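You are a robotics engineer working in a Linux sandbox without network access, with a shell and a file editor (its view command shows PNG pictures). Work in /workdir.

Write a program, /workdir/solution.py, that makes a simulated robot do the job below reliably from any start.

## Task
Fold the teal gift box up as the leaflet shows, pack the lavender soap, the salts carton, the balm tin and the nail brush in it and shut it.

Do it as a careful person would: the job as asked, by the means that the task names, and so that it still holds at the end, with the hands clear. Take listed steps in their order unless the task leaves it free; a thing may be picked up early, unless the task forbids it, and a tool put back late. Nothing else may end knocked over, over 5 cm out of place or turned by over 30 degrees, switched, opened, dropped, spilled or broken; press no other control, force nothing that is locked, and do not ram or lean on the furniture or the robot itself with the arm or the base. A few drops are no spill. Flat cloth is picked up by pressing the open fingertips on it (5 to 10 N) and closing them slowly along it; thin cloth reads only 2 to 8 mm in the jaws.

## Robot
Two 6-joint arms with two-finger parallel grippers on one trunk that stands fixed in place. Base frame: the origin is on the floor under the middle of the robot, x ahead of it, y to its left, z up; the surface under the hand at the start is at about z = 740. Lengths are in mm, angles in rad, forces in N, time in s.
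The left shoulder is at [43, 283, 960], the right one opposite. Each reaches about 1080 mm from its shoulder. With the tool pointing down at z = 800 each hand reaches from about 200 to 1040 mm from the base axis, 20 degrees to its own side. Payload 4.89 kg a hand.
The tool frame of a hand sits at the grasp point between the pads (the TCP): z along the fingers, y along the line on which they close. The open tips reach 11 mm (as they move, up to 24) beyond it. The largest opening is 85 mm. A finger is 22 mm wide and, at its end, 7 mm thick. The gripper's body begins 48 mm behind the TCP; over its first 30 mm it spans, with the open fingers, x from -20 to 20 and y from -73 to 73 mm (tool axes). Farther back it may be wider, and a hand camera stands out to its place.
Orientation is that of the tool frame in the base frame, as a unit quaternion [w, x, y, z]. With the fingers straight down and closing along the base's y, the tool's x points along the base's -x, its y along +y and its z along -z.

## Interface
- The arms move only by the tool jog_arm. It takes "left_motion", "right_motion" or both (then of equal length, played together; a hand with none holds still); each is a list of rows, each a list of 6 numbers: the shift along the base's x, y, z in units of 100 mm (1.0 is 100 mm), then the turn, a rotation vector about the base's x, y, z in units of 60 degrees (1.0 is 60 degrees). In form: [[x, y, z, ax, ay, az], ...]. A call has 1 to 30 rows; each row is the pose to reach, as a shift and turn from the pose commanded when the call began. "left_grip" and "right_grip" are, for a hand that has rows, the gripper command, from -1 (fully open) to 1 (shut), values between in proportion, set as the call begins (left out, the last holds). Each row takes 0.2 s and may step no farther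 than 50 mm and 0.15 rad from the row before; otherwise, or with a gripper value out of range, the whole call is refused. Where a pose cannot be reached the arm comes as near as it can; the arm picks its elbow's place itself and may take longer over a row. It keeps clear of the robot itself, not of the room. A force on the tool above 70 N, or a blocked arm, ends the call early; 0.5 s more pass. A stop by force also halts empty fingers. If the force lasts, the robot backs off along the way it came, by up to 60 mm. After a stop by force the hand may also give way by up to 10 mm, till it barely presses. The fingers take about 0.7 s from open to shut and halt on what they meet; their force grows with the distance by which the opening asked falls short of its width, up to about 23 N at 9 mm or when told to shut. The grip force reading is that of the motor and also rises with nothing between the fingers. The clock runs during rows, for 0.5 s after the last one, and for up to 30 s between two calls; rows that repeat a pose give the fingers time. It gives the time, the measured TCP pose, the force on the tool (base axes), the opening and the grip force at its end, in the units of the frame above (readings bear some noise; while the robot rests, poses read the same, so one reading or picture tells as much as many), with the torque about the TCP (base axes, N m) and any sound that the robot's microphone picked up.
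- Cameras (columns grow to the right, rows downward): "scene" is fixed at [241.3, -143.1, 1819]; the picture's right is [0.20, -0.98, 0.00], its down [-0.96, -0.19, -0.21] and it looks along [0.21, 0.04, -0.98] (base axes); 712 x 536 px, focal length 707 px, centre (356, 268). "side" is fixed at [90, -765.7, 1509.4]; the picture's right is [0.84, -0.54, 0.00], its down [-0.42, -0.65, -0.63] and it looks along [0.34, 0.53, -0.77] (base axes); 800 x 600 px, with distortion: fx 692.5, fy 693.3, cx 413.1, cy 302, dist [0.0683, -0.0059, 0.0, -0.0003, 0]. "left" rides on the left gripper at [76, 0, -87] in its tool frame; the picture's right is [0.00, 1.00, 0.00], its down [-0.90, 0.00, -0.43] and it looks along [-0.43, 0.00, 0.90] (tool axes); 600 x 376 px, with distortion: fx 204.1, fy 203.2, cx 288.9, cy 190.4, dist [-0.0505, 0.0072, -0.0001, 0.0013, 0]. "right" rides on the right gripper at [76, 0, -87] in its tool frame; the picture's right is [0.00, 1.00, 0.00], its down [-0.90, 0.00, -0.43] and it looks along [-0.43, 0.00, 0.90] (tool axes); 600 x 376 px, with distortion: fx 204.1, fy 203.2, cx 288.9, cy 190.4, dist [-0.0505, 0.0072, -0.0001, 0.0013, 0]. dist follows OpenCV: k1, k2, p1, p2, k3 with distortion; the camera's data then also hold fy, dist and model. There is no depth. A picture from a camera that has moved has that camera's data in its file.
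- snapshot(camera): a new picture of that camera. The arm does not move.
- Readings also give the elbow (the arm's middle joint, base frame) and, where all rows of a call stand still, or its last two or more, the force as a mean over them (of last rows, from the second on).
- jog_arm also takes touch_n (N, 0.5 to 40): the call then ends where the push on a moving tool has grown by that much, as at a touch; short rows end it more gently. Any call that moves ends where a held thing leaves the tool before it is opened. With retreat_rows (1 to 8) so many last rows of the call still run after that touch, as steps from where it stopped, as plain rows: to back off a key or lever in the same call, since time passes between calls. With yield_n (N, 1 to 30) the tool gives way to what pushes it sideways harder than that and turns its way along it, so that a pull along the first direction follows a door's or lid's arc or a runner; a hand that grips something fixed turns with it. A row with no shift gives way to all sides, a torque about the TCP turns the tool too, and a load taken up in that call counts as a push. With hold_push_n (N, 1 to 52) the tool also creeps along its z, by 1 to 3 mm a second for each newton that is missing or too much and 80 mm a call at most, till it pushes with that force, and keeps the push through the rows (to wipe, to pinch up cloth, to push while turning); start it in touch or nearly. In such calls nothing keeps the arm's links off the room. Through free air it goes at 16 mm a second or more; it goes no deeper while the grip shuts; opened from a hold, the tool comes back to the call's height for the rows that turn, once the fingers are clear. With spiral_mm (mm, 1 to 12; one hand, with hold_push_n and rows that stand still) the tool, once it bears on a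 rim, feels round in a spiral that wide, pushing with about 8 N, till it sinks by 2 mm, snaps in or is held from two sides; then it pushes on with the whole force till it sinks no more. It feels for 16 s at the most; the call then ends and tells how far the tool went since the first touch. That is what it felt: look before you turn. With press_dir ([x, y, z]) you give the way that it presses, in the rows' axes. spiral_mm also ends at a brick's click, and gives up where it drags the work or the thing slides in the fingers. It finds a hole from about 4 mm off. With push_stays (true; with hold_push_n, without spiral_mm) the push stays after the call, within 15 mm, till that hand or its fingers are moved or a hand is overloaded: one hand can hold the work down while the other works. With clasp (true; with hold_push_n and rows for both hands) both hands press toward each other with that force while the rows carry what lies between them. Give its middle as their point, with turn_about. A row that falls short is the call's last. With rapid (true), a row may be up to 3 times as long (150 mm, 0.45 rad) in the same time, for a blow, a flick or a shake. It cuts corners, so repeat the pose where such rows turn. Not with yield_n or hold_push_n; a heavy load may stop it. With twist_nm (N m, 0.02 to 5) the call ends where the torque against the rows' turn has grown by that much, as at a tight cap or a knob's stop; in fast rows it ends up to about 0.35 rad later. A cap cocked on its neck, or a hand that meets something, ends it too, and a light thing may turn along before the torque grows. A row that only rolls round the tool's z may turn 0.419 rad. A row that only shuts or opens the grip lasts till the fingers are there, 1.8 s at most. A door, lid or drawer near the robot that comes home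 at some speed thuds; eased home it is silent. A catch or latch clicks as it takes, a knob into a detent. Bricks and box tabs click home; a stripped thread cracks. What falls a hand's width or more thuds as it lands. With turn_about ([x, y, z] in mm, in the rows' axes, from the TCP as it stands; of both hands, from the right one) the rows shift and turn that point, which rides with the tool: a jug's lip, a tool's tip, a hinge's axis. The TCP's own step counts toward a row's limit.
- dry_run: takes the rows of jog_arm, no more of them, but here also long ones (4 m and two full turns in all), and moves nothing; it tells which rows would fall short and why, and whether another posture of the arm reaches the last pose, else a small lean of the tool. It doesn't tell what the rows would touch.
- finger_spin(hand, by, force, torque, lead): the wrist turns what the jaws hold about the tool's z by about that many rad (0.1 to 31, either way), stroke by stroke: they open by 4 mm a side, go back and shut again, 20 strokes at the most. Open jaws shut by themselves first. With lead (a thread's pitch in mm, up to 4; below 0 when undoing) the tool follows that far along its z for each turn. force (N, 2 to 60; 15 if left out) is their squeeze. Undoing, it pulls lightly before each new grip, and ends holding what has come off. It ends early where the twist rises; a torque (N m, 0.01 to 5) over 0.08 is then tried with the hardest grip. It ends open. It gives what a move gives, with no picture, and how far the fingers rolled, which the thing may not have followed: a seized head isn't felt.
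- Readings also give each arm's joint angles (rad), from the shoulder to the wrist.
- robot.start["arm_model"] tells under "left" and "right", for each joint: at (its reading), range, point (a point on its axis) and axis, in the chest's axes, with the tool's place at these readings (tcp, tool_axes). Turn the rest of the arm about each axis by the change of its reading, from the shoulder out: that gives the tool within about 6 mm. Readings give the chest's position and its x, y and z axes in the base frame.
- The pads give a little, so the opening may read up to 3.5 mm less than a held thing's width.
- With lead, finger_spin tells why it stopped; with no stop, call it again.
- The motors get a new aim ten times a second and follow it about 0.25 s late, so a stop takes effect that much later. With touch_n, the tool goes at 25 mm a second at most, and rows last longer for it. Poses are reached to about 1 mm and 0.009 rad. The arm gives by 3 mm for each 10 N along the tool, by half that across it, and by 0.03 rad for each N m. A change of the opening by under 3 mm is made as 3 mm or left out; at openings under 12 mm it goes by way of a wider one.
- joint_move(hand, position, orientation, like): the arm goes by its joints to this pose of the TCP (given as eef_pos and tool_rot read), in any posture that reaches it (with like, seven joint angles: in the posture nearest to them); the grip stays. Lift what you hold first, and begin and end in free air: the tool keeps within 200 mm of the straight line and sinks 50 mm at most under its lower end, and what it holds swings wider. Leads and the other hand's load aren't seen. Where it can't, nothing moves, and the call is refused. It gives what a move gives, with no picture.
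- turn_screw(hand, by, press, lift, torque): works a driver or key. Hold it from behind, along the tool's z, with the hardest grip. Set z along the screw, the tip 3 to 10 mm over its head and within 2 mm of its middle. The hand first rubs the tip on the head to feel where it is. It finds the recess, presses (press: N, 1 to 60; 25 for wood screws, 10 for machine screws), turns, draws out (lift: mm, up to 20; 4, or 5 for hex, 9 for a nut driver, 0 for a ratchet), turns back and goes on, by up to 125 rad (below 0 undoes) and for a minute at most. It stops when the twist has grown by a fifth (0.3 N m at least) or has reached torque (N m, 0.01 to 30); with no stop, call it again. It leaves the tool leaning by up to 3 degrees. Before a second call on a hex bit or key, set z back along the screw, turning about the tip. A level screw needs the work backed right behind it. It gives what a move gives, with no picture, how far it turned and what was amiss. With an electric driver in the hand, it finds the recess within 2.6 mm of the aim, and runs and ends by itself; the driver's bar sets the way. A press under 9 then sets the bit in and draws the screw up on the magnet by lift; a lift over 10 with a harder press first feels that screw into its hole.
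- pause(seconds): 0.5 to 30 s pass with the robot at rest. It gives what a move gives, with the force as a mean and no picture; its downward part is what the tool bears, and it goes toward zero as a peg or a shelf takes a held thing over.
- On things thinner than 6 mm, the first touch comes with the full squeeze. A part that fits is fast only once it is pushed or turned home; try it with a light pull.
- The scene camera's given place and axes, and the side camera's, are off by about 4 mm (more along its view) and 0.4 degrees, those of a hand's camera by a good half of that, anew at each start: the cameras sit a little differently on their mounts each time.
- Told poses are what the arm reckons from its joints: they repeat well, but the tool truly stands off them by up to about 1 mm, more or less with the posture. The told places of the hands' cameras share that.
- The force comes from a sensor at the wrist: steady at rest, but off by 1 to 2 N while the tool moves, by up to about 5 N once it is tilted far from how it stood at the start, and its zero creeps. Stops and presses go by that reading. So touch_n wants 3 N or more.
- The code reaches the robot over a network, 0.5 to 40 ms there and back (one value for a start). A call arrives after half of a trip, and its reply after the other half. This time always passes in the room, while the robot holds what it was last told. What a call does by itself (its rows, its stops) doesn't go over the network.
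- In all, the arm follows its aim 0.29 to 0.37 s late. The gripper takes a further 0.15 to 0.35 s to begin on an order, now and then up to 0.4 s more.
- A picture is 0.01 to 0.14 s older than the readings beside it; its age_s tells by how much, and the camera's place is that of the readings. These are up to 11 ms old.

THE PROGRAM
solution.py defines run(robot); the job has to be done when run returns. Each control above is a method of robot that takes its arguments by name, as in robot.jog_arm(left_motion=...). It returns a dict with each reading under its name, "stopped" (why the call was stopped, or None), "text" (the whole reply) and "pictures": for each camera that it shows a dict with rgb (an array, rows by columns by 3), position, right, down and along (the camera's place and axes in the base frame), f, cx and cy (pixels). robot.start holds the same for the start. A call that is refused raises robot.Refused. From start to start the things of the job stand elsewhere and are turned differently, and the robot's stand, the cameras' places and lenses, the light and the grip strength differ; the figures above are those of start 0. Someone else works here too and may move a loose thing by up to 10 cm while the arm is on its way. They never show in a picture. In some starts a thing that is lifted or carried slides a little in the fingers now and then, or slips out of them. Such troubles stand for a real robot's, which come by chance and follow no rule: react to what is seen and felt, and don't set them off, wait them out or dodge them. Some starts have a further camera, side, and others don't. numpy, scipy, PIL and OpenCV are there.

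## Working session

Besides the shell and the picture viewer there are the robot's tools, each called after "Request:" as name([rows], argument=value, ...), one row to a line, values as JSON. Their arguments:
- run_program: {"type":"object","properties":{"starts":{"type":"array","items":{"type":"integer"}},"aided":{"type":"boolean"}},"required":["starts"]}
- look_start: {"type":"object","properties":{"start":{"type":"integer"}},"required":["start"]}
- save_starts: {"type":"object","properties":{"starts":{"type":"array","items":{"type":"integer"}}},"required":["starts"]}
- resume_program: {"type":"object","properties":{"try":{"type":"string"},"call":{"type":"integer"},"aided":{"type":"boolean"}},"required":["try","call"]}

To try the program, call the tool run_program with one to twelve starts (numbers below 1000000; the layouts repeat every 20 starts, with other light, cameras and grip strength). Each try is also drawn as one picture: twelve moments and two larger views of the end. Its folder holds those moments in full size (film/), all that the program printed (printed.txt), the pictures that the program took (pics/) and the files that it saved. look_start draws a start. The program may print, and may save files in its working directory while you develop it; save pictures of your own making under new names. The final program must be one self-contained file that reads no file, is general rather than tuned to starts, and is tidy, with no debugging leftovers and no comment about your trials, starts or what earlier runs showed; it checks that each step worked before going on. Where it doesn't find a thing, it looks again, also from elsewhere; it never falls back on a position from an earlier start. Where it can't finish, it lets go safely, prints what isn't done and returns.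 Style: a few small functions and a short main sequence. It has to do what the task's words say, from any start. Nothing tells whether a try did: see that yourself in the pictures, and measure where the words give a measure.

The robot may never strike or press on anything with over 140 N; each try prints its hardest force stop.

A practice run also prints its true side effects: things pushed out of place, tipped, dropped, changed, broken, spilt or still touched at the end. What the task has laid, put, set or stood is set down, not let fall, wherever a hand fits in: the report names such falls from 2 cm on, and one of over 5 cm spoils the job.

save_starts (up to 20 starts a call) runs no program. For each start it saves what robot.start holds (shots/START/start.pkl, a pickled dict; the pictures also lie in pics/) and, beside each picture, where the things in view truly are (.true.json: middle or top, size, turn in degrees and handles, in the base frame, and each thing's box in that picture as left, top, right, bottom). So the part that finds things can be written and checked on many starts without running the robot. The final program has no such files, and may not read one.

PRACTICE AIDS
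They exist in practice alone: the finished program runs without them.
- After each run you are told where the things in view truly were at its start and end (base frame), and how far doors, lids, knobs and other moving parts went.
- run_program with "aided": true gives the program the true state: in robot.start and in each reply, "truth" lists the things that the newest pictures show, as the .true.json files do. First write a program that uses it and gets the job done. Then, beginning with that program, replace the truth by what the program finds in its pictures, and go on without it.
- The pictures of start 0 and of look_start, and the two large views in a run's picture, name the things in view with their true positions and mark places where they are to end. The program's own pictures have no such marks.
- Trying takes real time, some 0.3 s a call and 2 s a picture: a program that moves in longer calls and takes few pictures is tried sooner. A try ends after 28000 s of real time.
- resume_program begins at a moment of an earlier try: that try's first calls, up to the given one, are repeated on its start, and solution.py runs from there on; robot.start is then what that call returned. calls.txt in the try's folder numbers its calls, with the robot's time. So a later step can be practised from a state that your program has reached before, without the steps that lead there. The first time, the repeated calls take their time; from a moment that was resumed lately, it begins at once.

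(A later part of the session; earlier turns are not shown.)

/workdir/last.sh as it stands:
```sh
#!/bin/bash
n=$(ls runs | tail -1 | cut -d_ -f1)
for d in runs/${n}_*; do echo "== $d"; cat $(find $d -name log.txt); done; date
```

Request:
run_program(starts=[12,5,7], aided=true)

```text
start 12: the program ran to its end; ended at 203 s after 74 calls; force stops 0; side effects: guest box is still touched; picture: runs/011_start12/film.png
truly, at the start (base frame, mm): teal gift box middle [332.0, -205.0, 741.0], turned 175.0 degrees; lavender soap middle [485.0, 184.0, 750.0], turned -102.0 degrees; teal gift box inside top [332.0, -206.0, 743.0], turned 175.0 degrees; salts carton middle [384.0, 204.0, 750.0], turned 163.0 degrees; balm tin middle [277.0, 190.0, 749.0], turned 50.0 degrees; nail brush middle [439.0, 45.0, 750.0], turned 36.0 degrees; boat leaflet middle [651.0, -440.0, 873.0], turned 90.0 degrees; teal gift box left side middle [439.0, -214.0, 741.0], turned to -0.0 degrees (shut 90.0, open 0.0); gift box leaflet middle [656.0, 26.0, 873.0], turned -90.0 degrees; teal gift box left back ear middle [430.0, -320.0, 741.0], turned to 0.0 degrees (shut 90.0, open 0.0); teal gift box left front ear middle [447.0, -106.0, 741.0], turned to -0.0 degrees (shut 90.0, open 0.0); boat hull middle [855.0, -220.0, 764.0], turned 90.0 degrees; teal gift box left lid wing middle [411.0, -424.0, 741.0], turned to 0.0 degrees (shut 90.0, open 0.0); teal gift box back wall middle [323.0, -312.0, 741.0], turned to -0.0 degrees (shut 90.0, open 0.0); boat funnel middle [905.0, 115.0, 762.0], turned 90.0 degrees; teal gift box front wall middle [341.0, -98.0, 741.0], turned to -0.0 degrees (shut 90.0, open 0.0)
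truly, at the end (base frame, mm): teal gift box middle [352.0, -222.0, 741.0], turned -179.0 degrees; lavender soap middle [485.0, 184.0, 750.0], turned -102.0 degrees; teal gift box inside top [352.0, -224.0, 743.0], turned -179.0 degrees; salts carton middle [384.0, 204.0, 750.0], turned 163.0 degrees; nail brush middle [439.0, 45.0, 750.0], turned 36.0 degrees; teal gift box left side middle [459.0, -221.0, 743.0], turned to 2.7 degrees (shut 90.0, open 0.0); teal gift box back wall middle [354.0, -330.0, 741.0], turned to 0.0 degrees (shut 90.0, open 0.0); teal gift box left front ear middle [458.0, -113.0, 743.0], turned to 0.1 degrees (shut 90.0, open 0.0); teal gift box right side middle [245.0, -224.0, 742.0], turned to 0.2 degrees (shut 90.0, open 0.0); teal gift box left back ear middle [461.0, -328.0, 743.0], turned to 0.6 degrees (shut 90.0, open 0.0); teal gift box right back ear middle [247.0, -331.0, 742.0], turned to 0.0 degrees (shut 90.0, open 0.0); teal gift box front wall middle [351.0, -115.0, 742.0], turned to 0.0 degrees (shut 90.0, open 0.0); teal gift box wall top middle [350.0, -86.0, 742.0], turned to -0.0 degrees (shut 90.0, open 0.0); teal gift box lid middle [355.0, -432.0, 742.0], turned to 0.0 degrees (shut 90.0, open 0.0); teal gift box right front ear middle [244.0, -116.0, 742.0], turned to 0.3 degrees (shut 90.0, open 0.0); teal gift box inner wall middle [350.0, -58.0, 742.0], turned to -0.0 degrees (shut 90.0, open 0.0)
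truly, parts that move: teal gift box left side turns from 90 (shut) to 0 (open) degrees: -0 at the start, -0 to 17.3 on the way, 2.7 at the end; teal gift box left back ear turns from 90 (shut) to 0 (open) degrees: 0 at the start, 0 to 0.6 on the way, 0.6 at the end; teal gift box left front ear turns from 90 (shut) to 0 (open) degrees: -0 at the start, -0 to 0.1 on the way, 0.1 at the end; teal gift box left lid wing turns from 90 (shut) to 0 (open) degrees: 0 at the start, 0 to 1.4 on the way, 1.3 at the end; teal gift box back wall turns from 90 (shut) to 0 (open) degrees: -0 at the start, -0 to 5.1 on the way, 0 at the end; teal gift box front wall turns from 90 (shut) to 0 (open) degrees: -0 at the start, -0 to 2.3 on the way, 0 at the end; teal gift box lid turns from 90 (shut) to 0 (open) degrees: 0 at the start, 0 to 0 on the way, 0 at the end; teal gift box wall top turns from 90 (shut) to 0 (open) degrees: -0 at the start, -0 to -0 on the way, -0 at the end

start 5: the program ran to its end; ended at 194 s after 73 calls; force stops 0; side effects: guest box is still touched; picture: runs/011_start5/film.png
truly, at the start (base frame, mm): teal gift box middle [526.0, -197.0, 741.0], turned -170.0 degrees; lavender soap middle [622.0, 38.0, 750.0], turned -101.0 degrees; teal gift box inside top [526.0, -199.0, 743.0], turned -170.0 degrees; salts carton middle [510.0, 58.0, 750.0], turned 57.0 degrees; balm tin middle [464.0, 150.0, 749.0], turned -43.0 degrees; nail brush middle [601.0, 198.0, 750.0], turned 112.0 degrees; boat leaflet middle [801.0, -490.0, 873.0], turned 90.0 degrees; teal gift box left lid wing middle [659.0, -389.0, 741.0], turned to 0.0 degrees (shut 90.0, open 0.0); teal gift box left back ear middle [650.0, -283.0, 741.0],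 turned to 0.0 degrees (shut 90.0, open 0.0); teal gift box lid middle [563.0, -403.0, 741.0], turned to 0.0 degrees (shut 90.0, open 0.0); teal gift box lid flap middle [580.0, -499.0, 741.0], turned to 0.0 degrees (shut 90.0, open 0.0); teal gift box back wall middle [545.0, -303.0, 741.0], turned to -0.0 degrees (shut 90.0, open 0.0); teal gift box left side middle [631.0, -178.0, 741.0], turned to -0.0 degrees (shut 90.0, open 0.0); teal gift box right lid wing middle [468.0, -424.0, 741.0], turned to 0.0 degrees (shut 90.0, open 0.0); teal gift box inner wall middle [496.0, -35.0, 741.0], turned to -0.0 degrees (shut 90.0, open 0.0); gift box leaflet middle [815.0, -43.0, 873.0], turned -89.0 degrees
truly, at the end (base frame, mm): teal gift box middle [512.0, -216.0, 741.0], turned -174.0 degrees; lavender soap middle [622.0, 38.0, 750.0], turned -101.0 degrees; teal gift box inside top [512.0, -218.0, 743.0], turned -174.0 degrees; salts carton middle [510.0, 58.0, 750.0], turned 57.0 degrees; balm tin middle [464.0, 150.0, 749.0], turned -43.0 degrees; nail brush middle [601.0, 198.0, 750.0], turned 112.0 degrees; teal gift box left side middle [619.0, -206.0, 742.0], turned to 0.4 degrees (shut 90.0, open 0.0); teal gift box back wall middle [523.0, -323.0, 741.0], turned to 0.0 degrees (shut 90.0, open 0.0); teal gift box left front ear middle [609.0, -99.0, 742.0], turned to 0.0 degrees (shut 90.0, open 0.0); teal gift box right side middle [406.0, -226.0, 742.0], turned to 0.3 degrees (shut 90.0, open 0.0); teal gift box right back ear middle [416.0, -333.0, 742.0], turned to 0.3 degrees (shut 90.0, open 0.0); teal gift box left back ear middle [629.0, -312.0, 742.0], turned to 0.4 degrees (shut 90.0, open 0.0); teal gift box front wall middle [502.0, -109.0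, 742.0], turned to 0.1 degrees (shut 90.0, open 0.0); teal gift box wall top middle [499.0, -80.0, 742.0], turned to -0.0 degrees (shut 90.0, open 0.0); teal gift box lid middle [532.0, -424.0, 742.0], turned to 0.0 degrees (shut 90.0, open 0.0); teal gift box right front ear middle [395.0, -119.0, 742.0], turned to 0.6 degrees (shut 90.0, open 0.0)
truly, parts that move: teal gift box left lid wing turns from 90 (shut) to 0 (open) degrees: 0 at the start, 0 to 1.1 on the way, 1.1 at the end; teal gift box left back ear turns from 90 (shut) to 0 (open) degrees: 0 at the start, 0 to 0.4 on the way, 0.4 at the end; teal gift box lid turns from 90 (shut) to 0 (open) degrees: 0 at the start, 0 to 0 on the way, 0 at the end; teal gift box lid flap turns from 90 (shut) to 0 (open) degrees: 0 at the start, -0.1 to 0 on the way, -0.1 at the end; teal gift box back wall turns from 90 (shut) to 0 (open) degrees: -0 at the start, -0 to 2.7 on the way, 0 at the end; teal gift box left side turns from 90 (shut) to 0 (open) degrees: -0 at the start, -0 to 12 on the way, 0.4 at the end; teal gift box right lid wing turns from 90 (shut) to 0 (open) degrees: 0 at the start, 0 to 0 on the way, 0 at the end; teal gift box inner wall turns from 90 (shut) to 0 (open) degrees: -0 at the start, -0 to -0 on the way, -0 at the end

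start 7: the program ran to its end; ended at 197 s after 73 calls; force stops 0; side effects: guest box is still touched; picture: runs/011_start7/film.png
truly, at the start (base frame, mm): teal gift box middle [413.0, -136.0, 741.0], turned 160.0 degrees; lavender soap middle [539.0, 167.0, 750.0], turned -66.0 degrees; teal gift box inside top [413.0, -137.0, 743.0], turned 160.0 degrees; salts carton middle [402.0, 297.0, 750.0], turned 46.0 degrees; balm tin middle [336.0, 150.0, 749.0], turned 70.0 degrees; nail brush middle [322.0, 352.0, 750.0], turned 101.0 degrees; teal gift box left front ear middle [550.0, -71.0, 741.0], turned to -0.0 degrees (shut 90.0, open 0.0); gift box leaflet middle [705.0, 125.0, 873.0], turned -92.0 degrees; teal gift box left side middle [514.0, -172.0, 741.0], turned to -0.0 degrees (shut 90.0, open 0.0); teal gift box wall top middle [459.0, -8.0, 741.0], turned to -0.0 degrees (shut 90.0, open 0.0); teal gift box front wall middle [449.0, -35.0, 741.0], turned to -0.0 degrees (shut 90.0, open 0.0); teal gift box inner wall middle [469.0, 19.0, 741.0], turned to -0.0 degrees (shut 90.0, open 0.0); boat leaflet middle [701.0, -340.0, 873.0], turned 90.0 degrees; teal gift box left back ear middle [478.0, -272.0, 741.0], turned to 0.0 degrees (shut 90.0, open 0.0); teal gift box right front ear middle [349.0, 2.0, 741.0], turned to -0.0 degrees (shut 90.0, open 0.0); teal gift box back wall middle [377.0, -237.0, 741.0], turned to -0.0 degrees (shut 90.0, open 0.0)
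truly, at the end (base frame, mm): teal gift box middle [414.0, -151.0, 741.0], turned 174.0 degrees; lavender soap middle [539.0, 167.0, 750.0], turned -66.0 degrees; teal gift box inside top [413.0, -153.0, 743.0], turned 174.0 degrees; salts carton middle [402.0, 297.0, 750.0], turned 46.0 degrees; balm tin middle [336.0, 150.0, 749.0], turned 70.0 degrees; nail brush middle [322.0, 352.0, 750.0], turned 101.0 degrees; teal gift box left side middle [501.0, -161.0, 766.0], turned to 75.9 degrees (shut 90.0, open 0.0); teal gift box back wall middle [402.0, -258.0, 741.0], turned to 0.0 degrees (shut 90.0, open 0.0); teal gift box left front ear middle [512.0, -54.0, 766.0], turned to -0.1 degrees (shut 90.0, open 0.0); teal gift box right side middle [307.0, -140.0, 742.0], turned to 1.0 degrees (shut 90.0, open 0.0); teal gift box left back ear middle [489.0, -267.0, 766.0], turned to 0.6 degrees (shut 90.0, open 0.0); teal gift box right back ear middle [296.0, -246.0, 742.0], turned to -0.1 degrees (shut 90.0, open 0.0); teal gift box front wall middle [425.0, -44.0, 742.0], turned to 0.4 degrees (shut 90.0, open 0.0); teal gift box wall top middle [428.0, -16.0, 742.0], turned to -0.0 degrees (shut 90.0, open 0.0); teal gift box lid middle [391.0, -359.0, 742.0], turned to -0.0 degrees (shut 90.0, open 0.0); teal gift box right front ear middle [319.0, -33.0, 742.0], turned to 0.2 degrees (shut 90.0, open 0.0)
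truly, parts that move: teal gift box left front ear turns from 90 (shut) to 0 (open) degrees: -0 at the start, -0.1 to -0 on the way, -0.1 at the end; teal gift box left side turns from 90 (shut) to 0 (open) degrees: -0 at the start, -0 to 128 on the way, 75.9 at the end; teal gift box wall top turns from 90 (shut) to 0 (open) degrees: -0 at the start, -0 to -0 on the way, -0 at the end; teal gift box front wall turns from 90 (shut) to 0 (open) degrees: -0 at the start, -0 to 2.6 on the way, 0.4 at the end; teal gift box inner wall turns from 90 (shut) to 0 (open) degrees: -0 at the start, -0 to -0 on the way, -0 at the end; teal gift box left back ear turns from 90 (shut) to 0 (open) degrees: 0 at the start, 0 to 1 on the way, 0.6 at the end; teal gift box right front ear turns from 90 (shut) to 0 (open) degrees: -0 at the start, -0 to 0.2 on the way, 0.2 at the end; teal gift box back wall turns from 90 (shut) to 0 (open) degrees: -0 at the start, -0.3 to 11.6 on the way, 0 at the end
```

```bash
cd /workdir && ./last.sh | sed 's/ t=[0-9.]*//; s/box\[[^]]*\] -\?[0-9]* //; s/  */ /g'
```

```text
== runs/011_start12
[pressed] #3 l:[ 0.2 39.8 2.9] F[-0.3 0.8 5.5] r:[ 20.3 -189.3 2.7] F[-1.1 -0.1 5.3] 
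[dragged] #4 l:[-0.3 40.4 3.1] F[-0.6 0.5 3.6] r:[ 19.6 -189.5 2.6] F[-3. 1.9 6.8] 
[held] #7 r:[ -0.2 -24.8 5.1] F[-8.8 1.9 48.9] 
[x down] #9 l:[149.6 45.8 -0.7] F[-0.7 0.9 4.8] 
[preload] #10 l:[142.7 45.5 -0.6] F[15.1 -0.2 2.7] 
[6] #11 l:[142.2 45.7 4.4] F[14.8 -2.2 -0.9] ls=6
[10] #12 l:[141.5 45.9 7.9] F[14.3 -2. -1.6] ls=10
[14] #13 l:[140.9 45.8 10.7] F[14.9 -0.2 -1.7] ls=13
[wait] #14 l:[140.7 46. 10.7] F[14.2 0.3 -1.4] ls=13
[rest] #15 l:[150.5 45.5 30.2] F[ 0.7 -0.8 -0.8] 
[x down] #17 l:[150.3 45.3 -0.9] F[-0.3 0.7 6.4] 
[preload] #18 l:[142.6 45.6 -0.4] F[22.1 -0.3 2. ] 
[6] #19 l:[141.9 46. 4.4] F[20.4 0.5 -0.6] ls=5
[10] #20 l:[141.1 46.5 7.1] F[19.5 1. -0.1] ls=8
[14] #21 l:[140.2 46.7 10.4] F[18.6 0.1 -0.6] ls=12
[wait] #22 l:[139.7 47.1 10.6] F[17.9 1.4 -0.3] ls=13
[rest] #23 l:[151.7 45.4 30.3] F[ 0.9 -0.7 0.1] 
[y down] #25 l:[146.1 44.9 -0.7] F[ 0.8 -0.7 5.3] 
[preload] #26 l:[138. 45.3 -0.6] F[11.3 -0.8 4. ] 
[6] #27 l:[137.5 45.3 3. ] F[12.4 -2.1 -0.8] ls=4
[10] #28 l:[137.2 45.3 6.5] F[12.5 -2.2 -1. ] ls=8
[14] #29 l:[136.7 45.4 9.6] F[11.9 -2.5 -0.8] ls=12
[wait] #30 l:[136.6 45.6 9.6] F[11.7 -1.7 -0.8] ls=12
[rest] #31 l:[146.8 44.9 29.9] F[ 0.9 -0.7 -0.7] 
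[pad down] #33 l:[120.4 44.9 2.1] F[0.7 0.7 7. ] w40.3 
[preload] #34 l:[110.6 44.8 2.3] F[13.2 -0.6 5.4] w41.8 
[6] #35 l:[110.1 44.9 5.4] F[15.3 -1.7 -0.6] w42.1 ls=4
[10] #36 l:[109.6 45.1 9.8] F[14.3 -2.3 -1.2] w41.8 ls=8
[14] #37 l:[109.1 45.3 13.1] F[12.9 -0.8 -0.4] w41.8 ls=12
[wait] #38 l:[109.2 45.3 13.1] F[12.6 -0.3 -0.2] w41.8 ls=12
[rest] #39 l:[120.4 44.9 31.8] F[ 0.7 -0.5 -0.1] w40.0 
[held] #44 r:[100.3 -14.9 5.2] F[-7. 1.9 30.5] 
[down] #46 l:[-149.4 0.5 -0.7] F[0.9 1.7 6.1] 
[preload] #47 l:[-143.1 -0. -0.7] F[-9.7 0.6 8. ] 
[(2, 5, 10)] #48 l:[-139.6 0.7 33.3] F[-6.5 -0.5 -0.4] tilt9 ls=9 rs=2 bw=3 fw=1
[(15, 20)] #49 l:[-130.3 0.2 69.3] F[-7.8 0.1 1.1] tilt17 ls=17 rs=6 bw=5 fw=2 llw=1
[(25, 30)] #50 l:[-112.5 0.4 103.1] F[ 0.8 -0.2 -0.4] llw=1
[(35, 40)] #51 l:[-92. 0. 133.3] F[ 0.2 -0.3 -0.2] llw=1
[(30, 20, 10)] #52 l:[-137. 0.6 34.5] F[ 0.9 -1.1 0.5] llw=1
[END] #54 llw=1
[held] #56 r:[ -0. -24.7 5.1] F[-6.3 1.8 38.1] ls=2
[46] #59 l:[124.5 35.2 26.1] F[ 0.4 -0.1 -0.4] ls=3
[at] #60 l:[67.8 35.9 35.2] F[ 1.3 -0.3 0.1] ls=3
[rest] #61 l:[126.8 35.6 28.5] F[ 1.7 0.2 -0.1] ls=3
[at] #62 l:[67.7 35.1 34.7] F[ 1.1 -0.2 0.2] ls=3
[held5] #63 l:[67.7 35.2 34.7] F[ 0.9 -0.2 0.4] ls=3
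[rest] #64 l:[127.3 35.5 28.7] F[ 0.5 -0.6 0.1] ls=3
[at] #65 l:[67.5 35.4 35.2] F[0.6 0. 0.4] ls=3
[held10] #66 l:[67.4 35.5 35.2] F[ 0.7 -0.2 0.4] ls=3
[rest] #67 l:[127. 35.1 28.3] F[ 0.6 -0.4 0.2] ls=3
[at] #68 l:[67.9 35.7 35.5] F[0.9 0.1 0.4] ls=3
[held20] #69 l:[67.9 35.8 35.3] F[0.6 0.1 0.4] ls=3
[rest] #70 l:[126.8 35.1 28.4] F[ 0.3 -0.2 0.6] ls=3
[at] #71 l:[67.2 35.4 35.2] F[1.2 0.1 0.5] ls=3
[held30] #72 l:[67.2 35.4 35.1] F[ 1.2 -0.4 0.2] ls=3
[rest] #73 l:[127.1 35.5 28.9] F[ 0.2 -0.9 0. ] ls=3
[later] #74 l:[127.2 35.6 28.9] F[ 0.5 -0.9 -0.1] ls=3
== runs/011_start5
[pressed] #3 l:[ 0.1 40. 3.5] F[-0.9 0.8 7. ] r:[ 20.5 -189.7 2.8] F[-1.8 1.3 8.2] 
[dragged] #4 l:[ 0.5 41. 3.3] F[1.7 1. 6.6] r:[ 21.3 -189.1 3. ] F[3.2 1.4 6.3] 
[held] #7 r:[ 0. -24.9 5.3] F[-9.7 2.8 43.6] 
[x down] #9 l:[150.7 45.3 -0.3] F[ 0.2 -0. 5.9] 
[preload] #10 l:[142.7 45.7 -0.1] F[11.9 -2.4 4.7] 
[6] #11 l:[142.2 45.9 3.5] F[11. -3.3 -0.8] ls=4
[10] #12 l:[142. 45.9 6.3] F[10.5 -1. -1.3] ls=7
[14] #13 l:[141.5 45.9 10. ] F[10.8 -1.1 -1.4] ls=11
[wait] #14 l:[141.5 46. 10. ] F[10.5 -0.5 -1.1] ls=11
[rest] #15 l:[151.2 45.3 29.2] F[ 0. 0.1 -0.1] 
[x down] #17 l:[150.9 45.7 -0.3] F[-0.7 2.8 7.6] 
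[preload] #18 l:[142.5 45.9 0.2] F[17.1 -1.7 2.8] 
[6] #19 l:[141.7 46.4 4.4] F[18. -0.6 -0.4] ls=5
[10] #20 l:[141.1 46.7 7.3] F[16.2 -0.8 -0.7] ls=8
[14] #21 l:[140.2 47.1 10.4] F[15.5 1.1 -1.2] ls=12
[wait] #22 l:[139.9 47.3 10.7] F[14. 1.4 -1.3] ls=12
[rest] #23 l:[151.9 46. 29.7] F[-0.4 0. 0.3] 
[y down] #25 l:[146.7 45.3 -0.2] F[-0.5 0.3 7.1] 
[preload] #26 l:[137.2 46. -0.3] F[ 7.2 -0. 5.7] 
[6] #27 l:[136.6 46. 2.3] F[ 7.9 -0.6 -0.7] ls=3
[10] #28 l:[136.3 46. 5.6] F[ 8.4 -0.6 -1.5] ls=7
[14] #29 l:[135.9 46.4 8.7] F[ 8.1 -1. -1.8] ls=10
[wait] #30 l:[136. 46.5 8.7] F[ 7.7 -0.2 -1.6] ls=10
[rest] #31 l:[147.7 45.6 29.5] F[ 0.1 -0. -0.1] 
[pad down] #33 l:[121. 45.7 2.6] F[0.8 0.8 7.8] w40.5 
[preload] #34 l:[111.4 45.5 2.8] F[10.8 -0.8 7.1] w41.2 
[6] #35 l:[110.6 45.9 5.5] F[13.2 -2.6 0.1] w41.5 ls=3
[10] #36 l:[110.3 46. 9.4] F[12. -2.2 -0.3] w41.2 ls=7
[14] #37 l:[109.8 45.9 12.5] F[11.4 -0.1 -0.8] w41.2 ls=11
[wait] #38 l:[109.6 45.9 12.5] F[11.4 0.2 -0.7] w41.2 ls=11
[rest] #39 l:[121. 45.8 31.6] F[0. 0.1 0. ] w40.0 
[held] #43 r:[100.1 -15.1 5.6] F[-6.8 1.9 26.2] 
[down] #45 l:[-150.3 0.2 -0.4] F[-2.3 1.6 6.8] 
[preload] #46 l:[-143.1 -0. -0.1] F[-10.3 0.6 7.6] 
[(2, 5, 10)] #47 l:[-139.2 0.3 34.2] F[-7.7 -0.8 0.1] tilt9 ls=9 rs=3 bw=3 fw=1
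[(15, 20)] #48 l:[-127.2 0.2 70.1] F[-0.1 -0.1 0.2] llw=1
[(25, 30)] #49 l:[-112.1 0.8 103.5] F[ 0. 0.1 -0.3] llw=1
[(35, 40)] #50 l:[-91. 0.7 133.4] F[ 0.1 -0. 0. ] llw=1
[(30, 20, 10)] #51 l:[-136.1 0.8 35.3] F[ 0.1 -0. 0.4] llw=1
[END] #53 llw=1
[held] #55 r:[ 0.1 -24.7 5.4] F[-8.6 2.9 38.1] 
[46] #58 l:[125.1 35.8 26.5] F[ 0.7 -0.8 0.1] 
[at] #59 l:[67.7 35.5 35.7] F[ 0.4 -1. 0.6] 
[rest] #60 l:[127.4 35.6 28.9] F[ 0.4 -1.5 1.1] 
[at] #61 l:[68.1 35.9 35.4] F[ 0.6 -1.3 0.7] 
[held5] #62 l:[68.2 36. 35.3] F[ 0.5 -1.2 0.7] 
[rest] #63 l:[127.1 35.7 29. ] F[-0.2 -0.9 0.8] 
[at] #64 l:[68.1 35.6 35.2] F[ 0.3 -1.3 0.6] 
[held10] #65 l:[68.2 35.7 35.1] F[ 0.5 -1.2 0.6] 
[rest] #66 l:[127.7 35.5 28.8] F[ 0.2 -1.1 0.9] 
[at] #67 l:[68. 35.4 35.2] F[ 0.3 -1.1 0.8] 
[held20] #68 l:[68.2 35.5 35.1] F[ 0.2 -0.9 0.7] 
[rest] #69 l:[127.5 35.8 28.8] F[-0. -1.2 0.5] 
[at] #70 l:[68.2 35.1 35.2] F[ 0.3 -1.3 0.6] 
[held30] #71 l:[68. 35.3 35.6] F[ 0.4 -1.2 0.8] 
[rest] #72 l:[127.6 35.4 28.5] F[ 0.4 -1.1 1. ] 
[later] #73 l:[127.5 35.6 28.4] F[-0.2 -1.1 1. ] 
== runs/011_start7
[pressed] #3 l:[-0.4 40.6 2.4] F[1. 1.5 4.6] r:[ 20.1 -189.8 3.2] F[-2.3 -0.7 10.1] 
[dragged] #4 l:[ 0.3 40.4 2.8] F[3.2 2.4 4. ] r:[ 18.7 -189.6 3. ] F[-5.5 0.5 10.8] 
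[held] #7 r:[ -0.3 -24.9 5.8] F[-8.7 -0.9 45.7] 
[x down] #9 l:[149. 45.3 -1.6] F[-1.9 1.1 3. ] 
[preload] #10 l:[143.3 45.7 -1.2] F[16.2 0.1 -0.2] 
[6] #11 l:[142.3 45.9 4.6] F[16.4 0.1 -1.6] ls=7
[10] #12 l:[141.8 46.3 8. ] F[15.9 1.1 -1. ] ls=10
[14] #13 l:[141. 46.3 11. ] F[15.6 0.6 -1.2] ls=14
[wait] #14 l:[140.7 46.7 11. ] F[14.4 1. -0.9] ls=14
[rest] #15 l:[151.2 44.9 30. ] F[ 0.2 1.5 -0.2] 
[x down] #17 l:[150.1 45.1 -1.3] F[-0. 2.2 4.9] 
[preload] #18 l:[142. 45.7 -1.1] F[21.2 1.2 1.7] 
[6] #19 l:[141.1 46.5 3.8] F[18.7 1.8 -0.1] ls=6
[10] #20 l:[140.3 46.4 7.1] F[18.7 1.9 -0.6] ls=9
[14] #21 l:[139.4 46.9 11.1] F[17.7 1.7 0.3] ls=14
[wait] #22 l:[139.1 47.2 11.1] F[16.2 2.6 0.4] ls=14
[rest] #23 l:[150.8 45.4 29.8] F[0.5 1.3 0.2] 
[y down] #25 l:[145.9 45.4 -1.3] F[-0.1 1.3 4.4] 
[preload] #26 l:[137.8 45.4 -1.4] F[10.1 0.4 5. ] 
[6] #27 l:[137.2 45.2 2.6] F[11.9 -1.6 -0.7] ls=5
[10] #28 l:[136.7 45.3 6.7] F[11.1 0.9 -1.8] ls=9
[14] #29 l:[136.3 45.5 9.8] F[10.9 1.8 -1.6] ls=13
[wait] #30 l:[136.2 45.6 9.9] F[10.7 1.8 -1.7] ls=13
[rest] #31 l:[147. 45.4 29.2] F[0.9 0.3 0.5] 
[pad down] #33 l:[120.2 45.4 1.5] F[1.1 1.8 5.4] w40.5 
[preload] #34 l:[109.9 45.5 1.6] F[12.6 -2.1 3.2] w42.3 
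[6] #35 l:[109.7 45.6 6. ] F[12.2 -1.6 -1. ] w42.0 ls=5
[10] #36 l:[109.4 45.7 9.4] F[11.6 1. -0.8] w42.0 ls=9
[14] #37 l:[108.5 45.6 12.6] F[13. 0.8 -2. ] w42.0 ls=12
[wait] #38 l:[108.5 45.8 12.7] F[12.5 0.7 -1.5] w42.0 ls=12
[rest] #39 l:[120.1 45.7 31.9] F[ 0.2 0.8 -0.1] w40.0 
[held] #43 r:[100.3 -14.8 5.8] F[-5.6 -0.6 27.8] 
[down] #45 l:[-149.7 0.4 -1.5] F[0.5 4.7 5.8] 
[preload] #46 l:[-143.4 -0.2 -1.2] F[-12.1 2.1 9.1] 
[(2, 5, 10)] #47 l:[-139.4 0.8 33.3] F[-9.1 2.7 0.1] tilt9 ls=9 rs=3 bw=3 fw=1
[(15, 20)] #48 l:[-130.4 0.8 69.2] F[-7.8 1.6 0.6] tilt18 ls=18 rs=6 bw=5 fw=2 llw=2
[(25, 30)] #49 l:[-115.1 0.7 102.8] F[-7.5 2. 2.5] tilt27 ls=27 rs=7 bw=8 fw=2 llw=2
[(35, 40)] #50 l:[-94.7 0.9 133.2] F[-9.4 4.4 4.9] tilt37 ls=37 rs=9 bw=12 fw=3 llw=4
[(30, 20, 10)] #51 l:[-139.1 0.4 34.2] F[-6.6 1.2 1.1] tilt9 ls=9 rs=2 lbe=1 bw=2 fw=2 llw=2
[END] #53 llw=1 rs=1
[held] #55 r:[ -0. -25.3 5.9] F[-7.4 -0.4 40.3] rs=1 ls=10 lbe=1
[46] #58 l:[129.1 34.9 28.8] F[10.7 -2.3 2.6] ls=45 rs=1 lbe=1
[at] #59 l:[69.6 35.8 36. ] F[4.7 1.6 0.6] ls=124 lbe=1 rs=1
[rest] #60 l:[127.9 35. 28.3] F[2.2 1.5 0. ] ls=62 rs=1 lbe=1
[at] #61 l:[68.7 35.5 35.3] F[5.2 0. 1.7] ls=126 rs=1
[held5] #62 l:[68.4 35.5 35.1] F[4.6 0.6 1.9] ls=127 rs=1
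[rest] #63 l:[127.4 35.3 28.3] F[ 1.3 1. -0.6] ls=74 rs=1
[at] #64 l:[68.1 35.3 35.1] F[4.7 1.3 0.3] ls=127 rs=1
[held10] #65 l:[68. 35.4 35.1] F[4.5 1. 0.2] ls=127 rs=1
[rest] #66 l:[128. 35.4 27.7] F[0.7 0.7 0.8] ls=75 rs=1
[at] #67 l:[68.3 35.5 35.3] F[5.2 0.5 0.8] ls=127 rs=1
[held20] #68 l:[68.4 35.7 35.2] F[3.7 0.8 2.1] ls=127 rs=1
[rest] #69 l:[127.7 35.1 28. ] F[1.7 1.2 0.5] ls=76 rs=1
[at] #70 l:[68.1 35.4 34.7] F[5.2 0.4 0.1] ls=128 rs=1
[held30] #71 l:[68. 35.4 34.8] F[5. 0.7 0.7] ls=128 rs=1
[rest] #72 l:[128. 35.8 28. ] F[0.6 1. 0. ] ls=76 rs=1
[later] #73 l:[127.8 35.7 27.9] F[0.5 0.9 0.3] ls=76 rs=1
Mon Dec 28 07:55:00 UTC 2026
```

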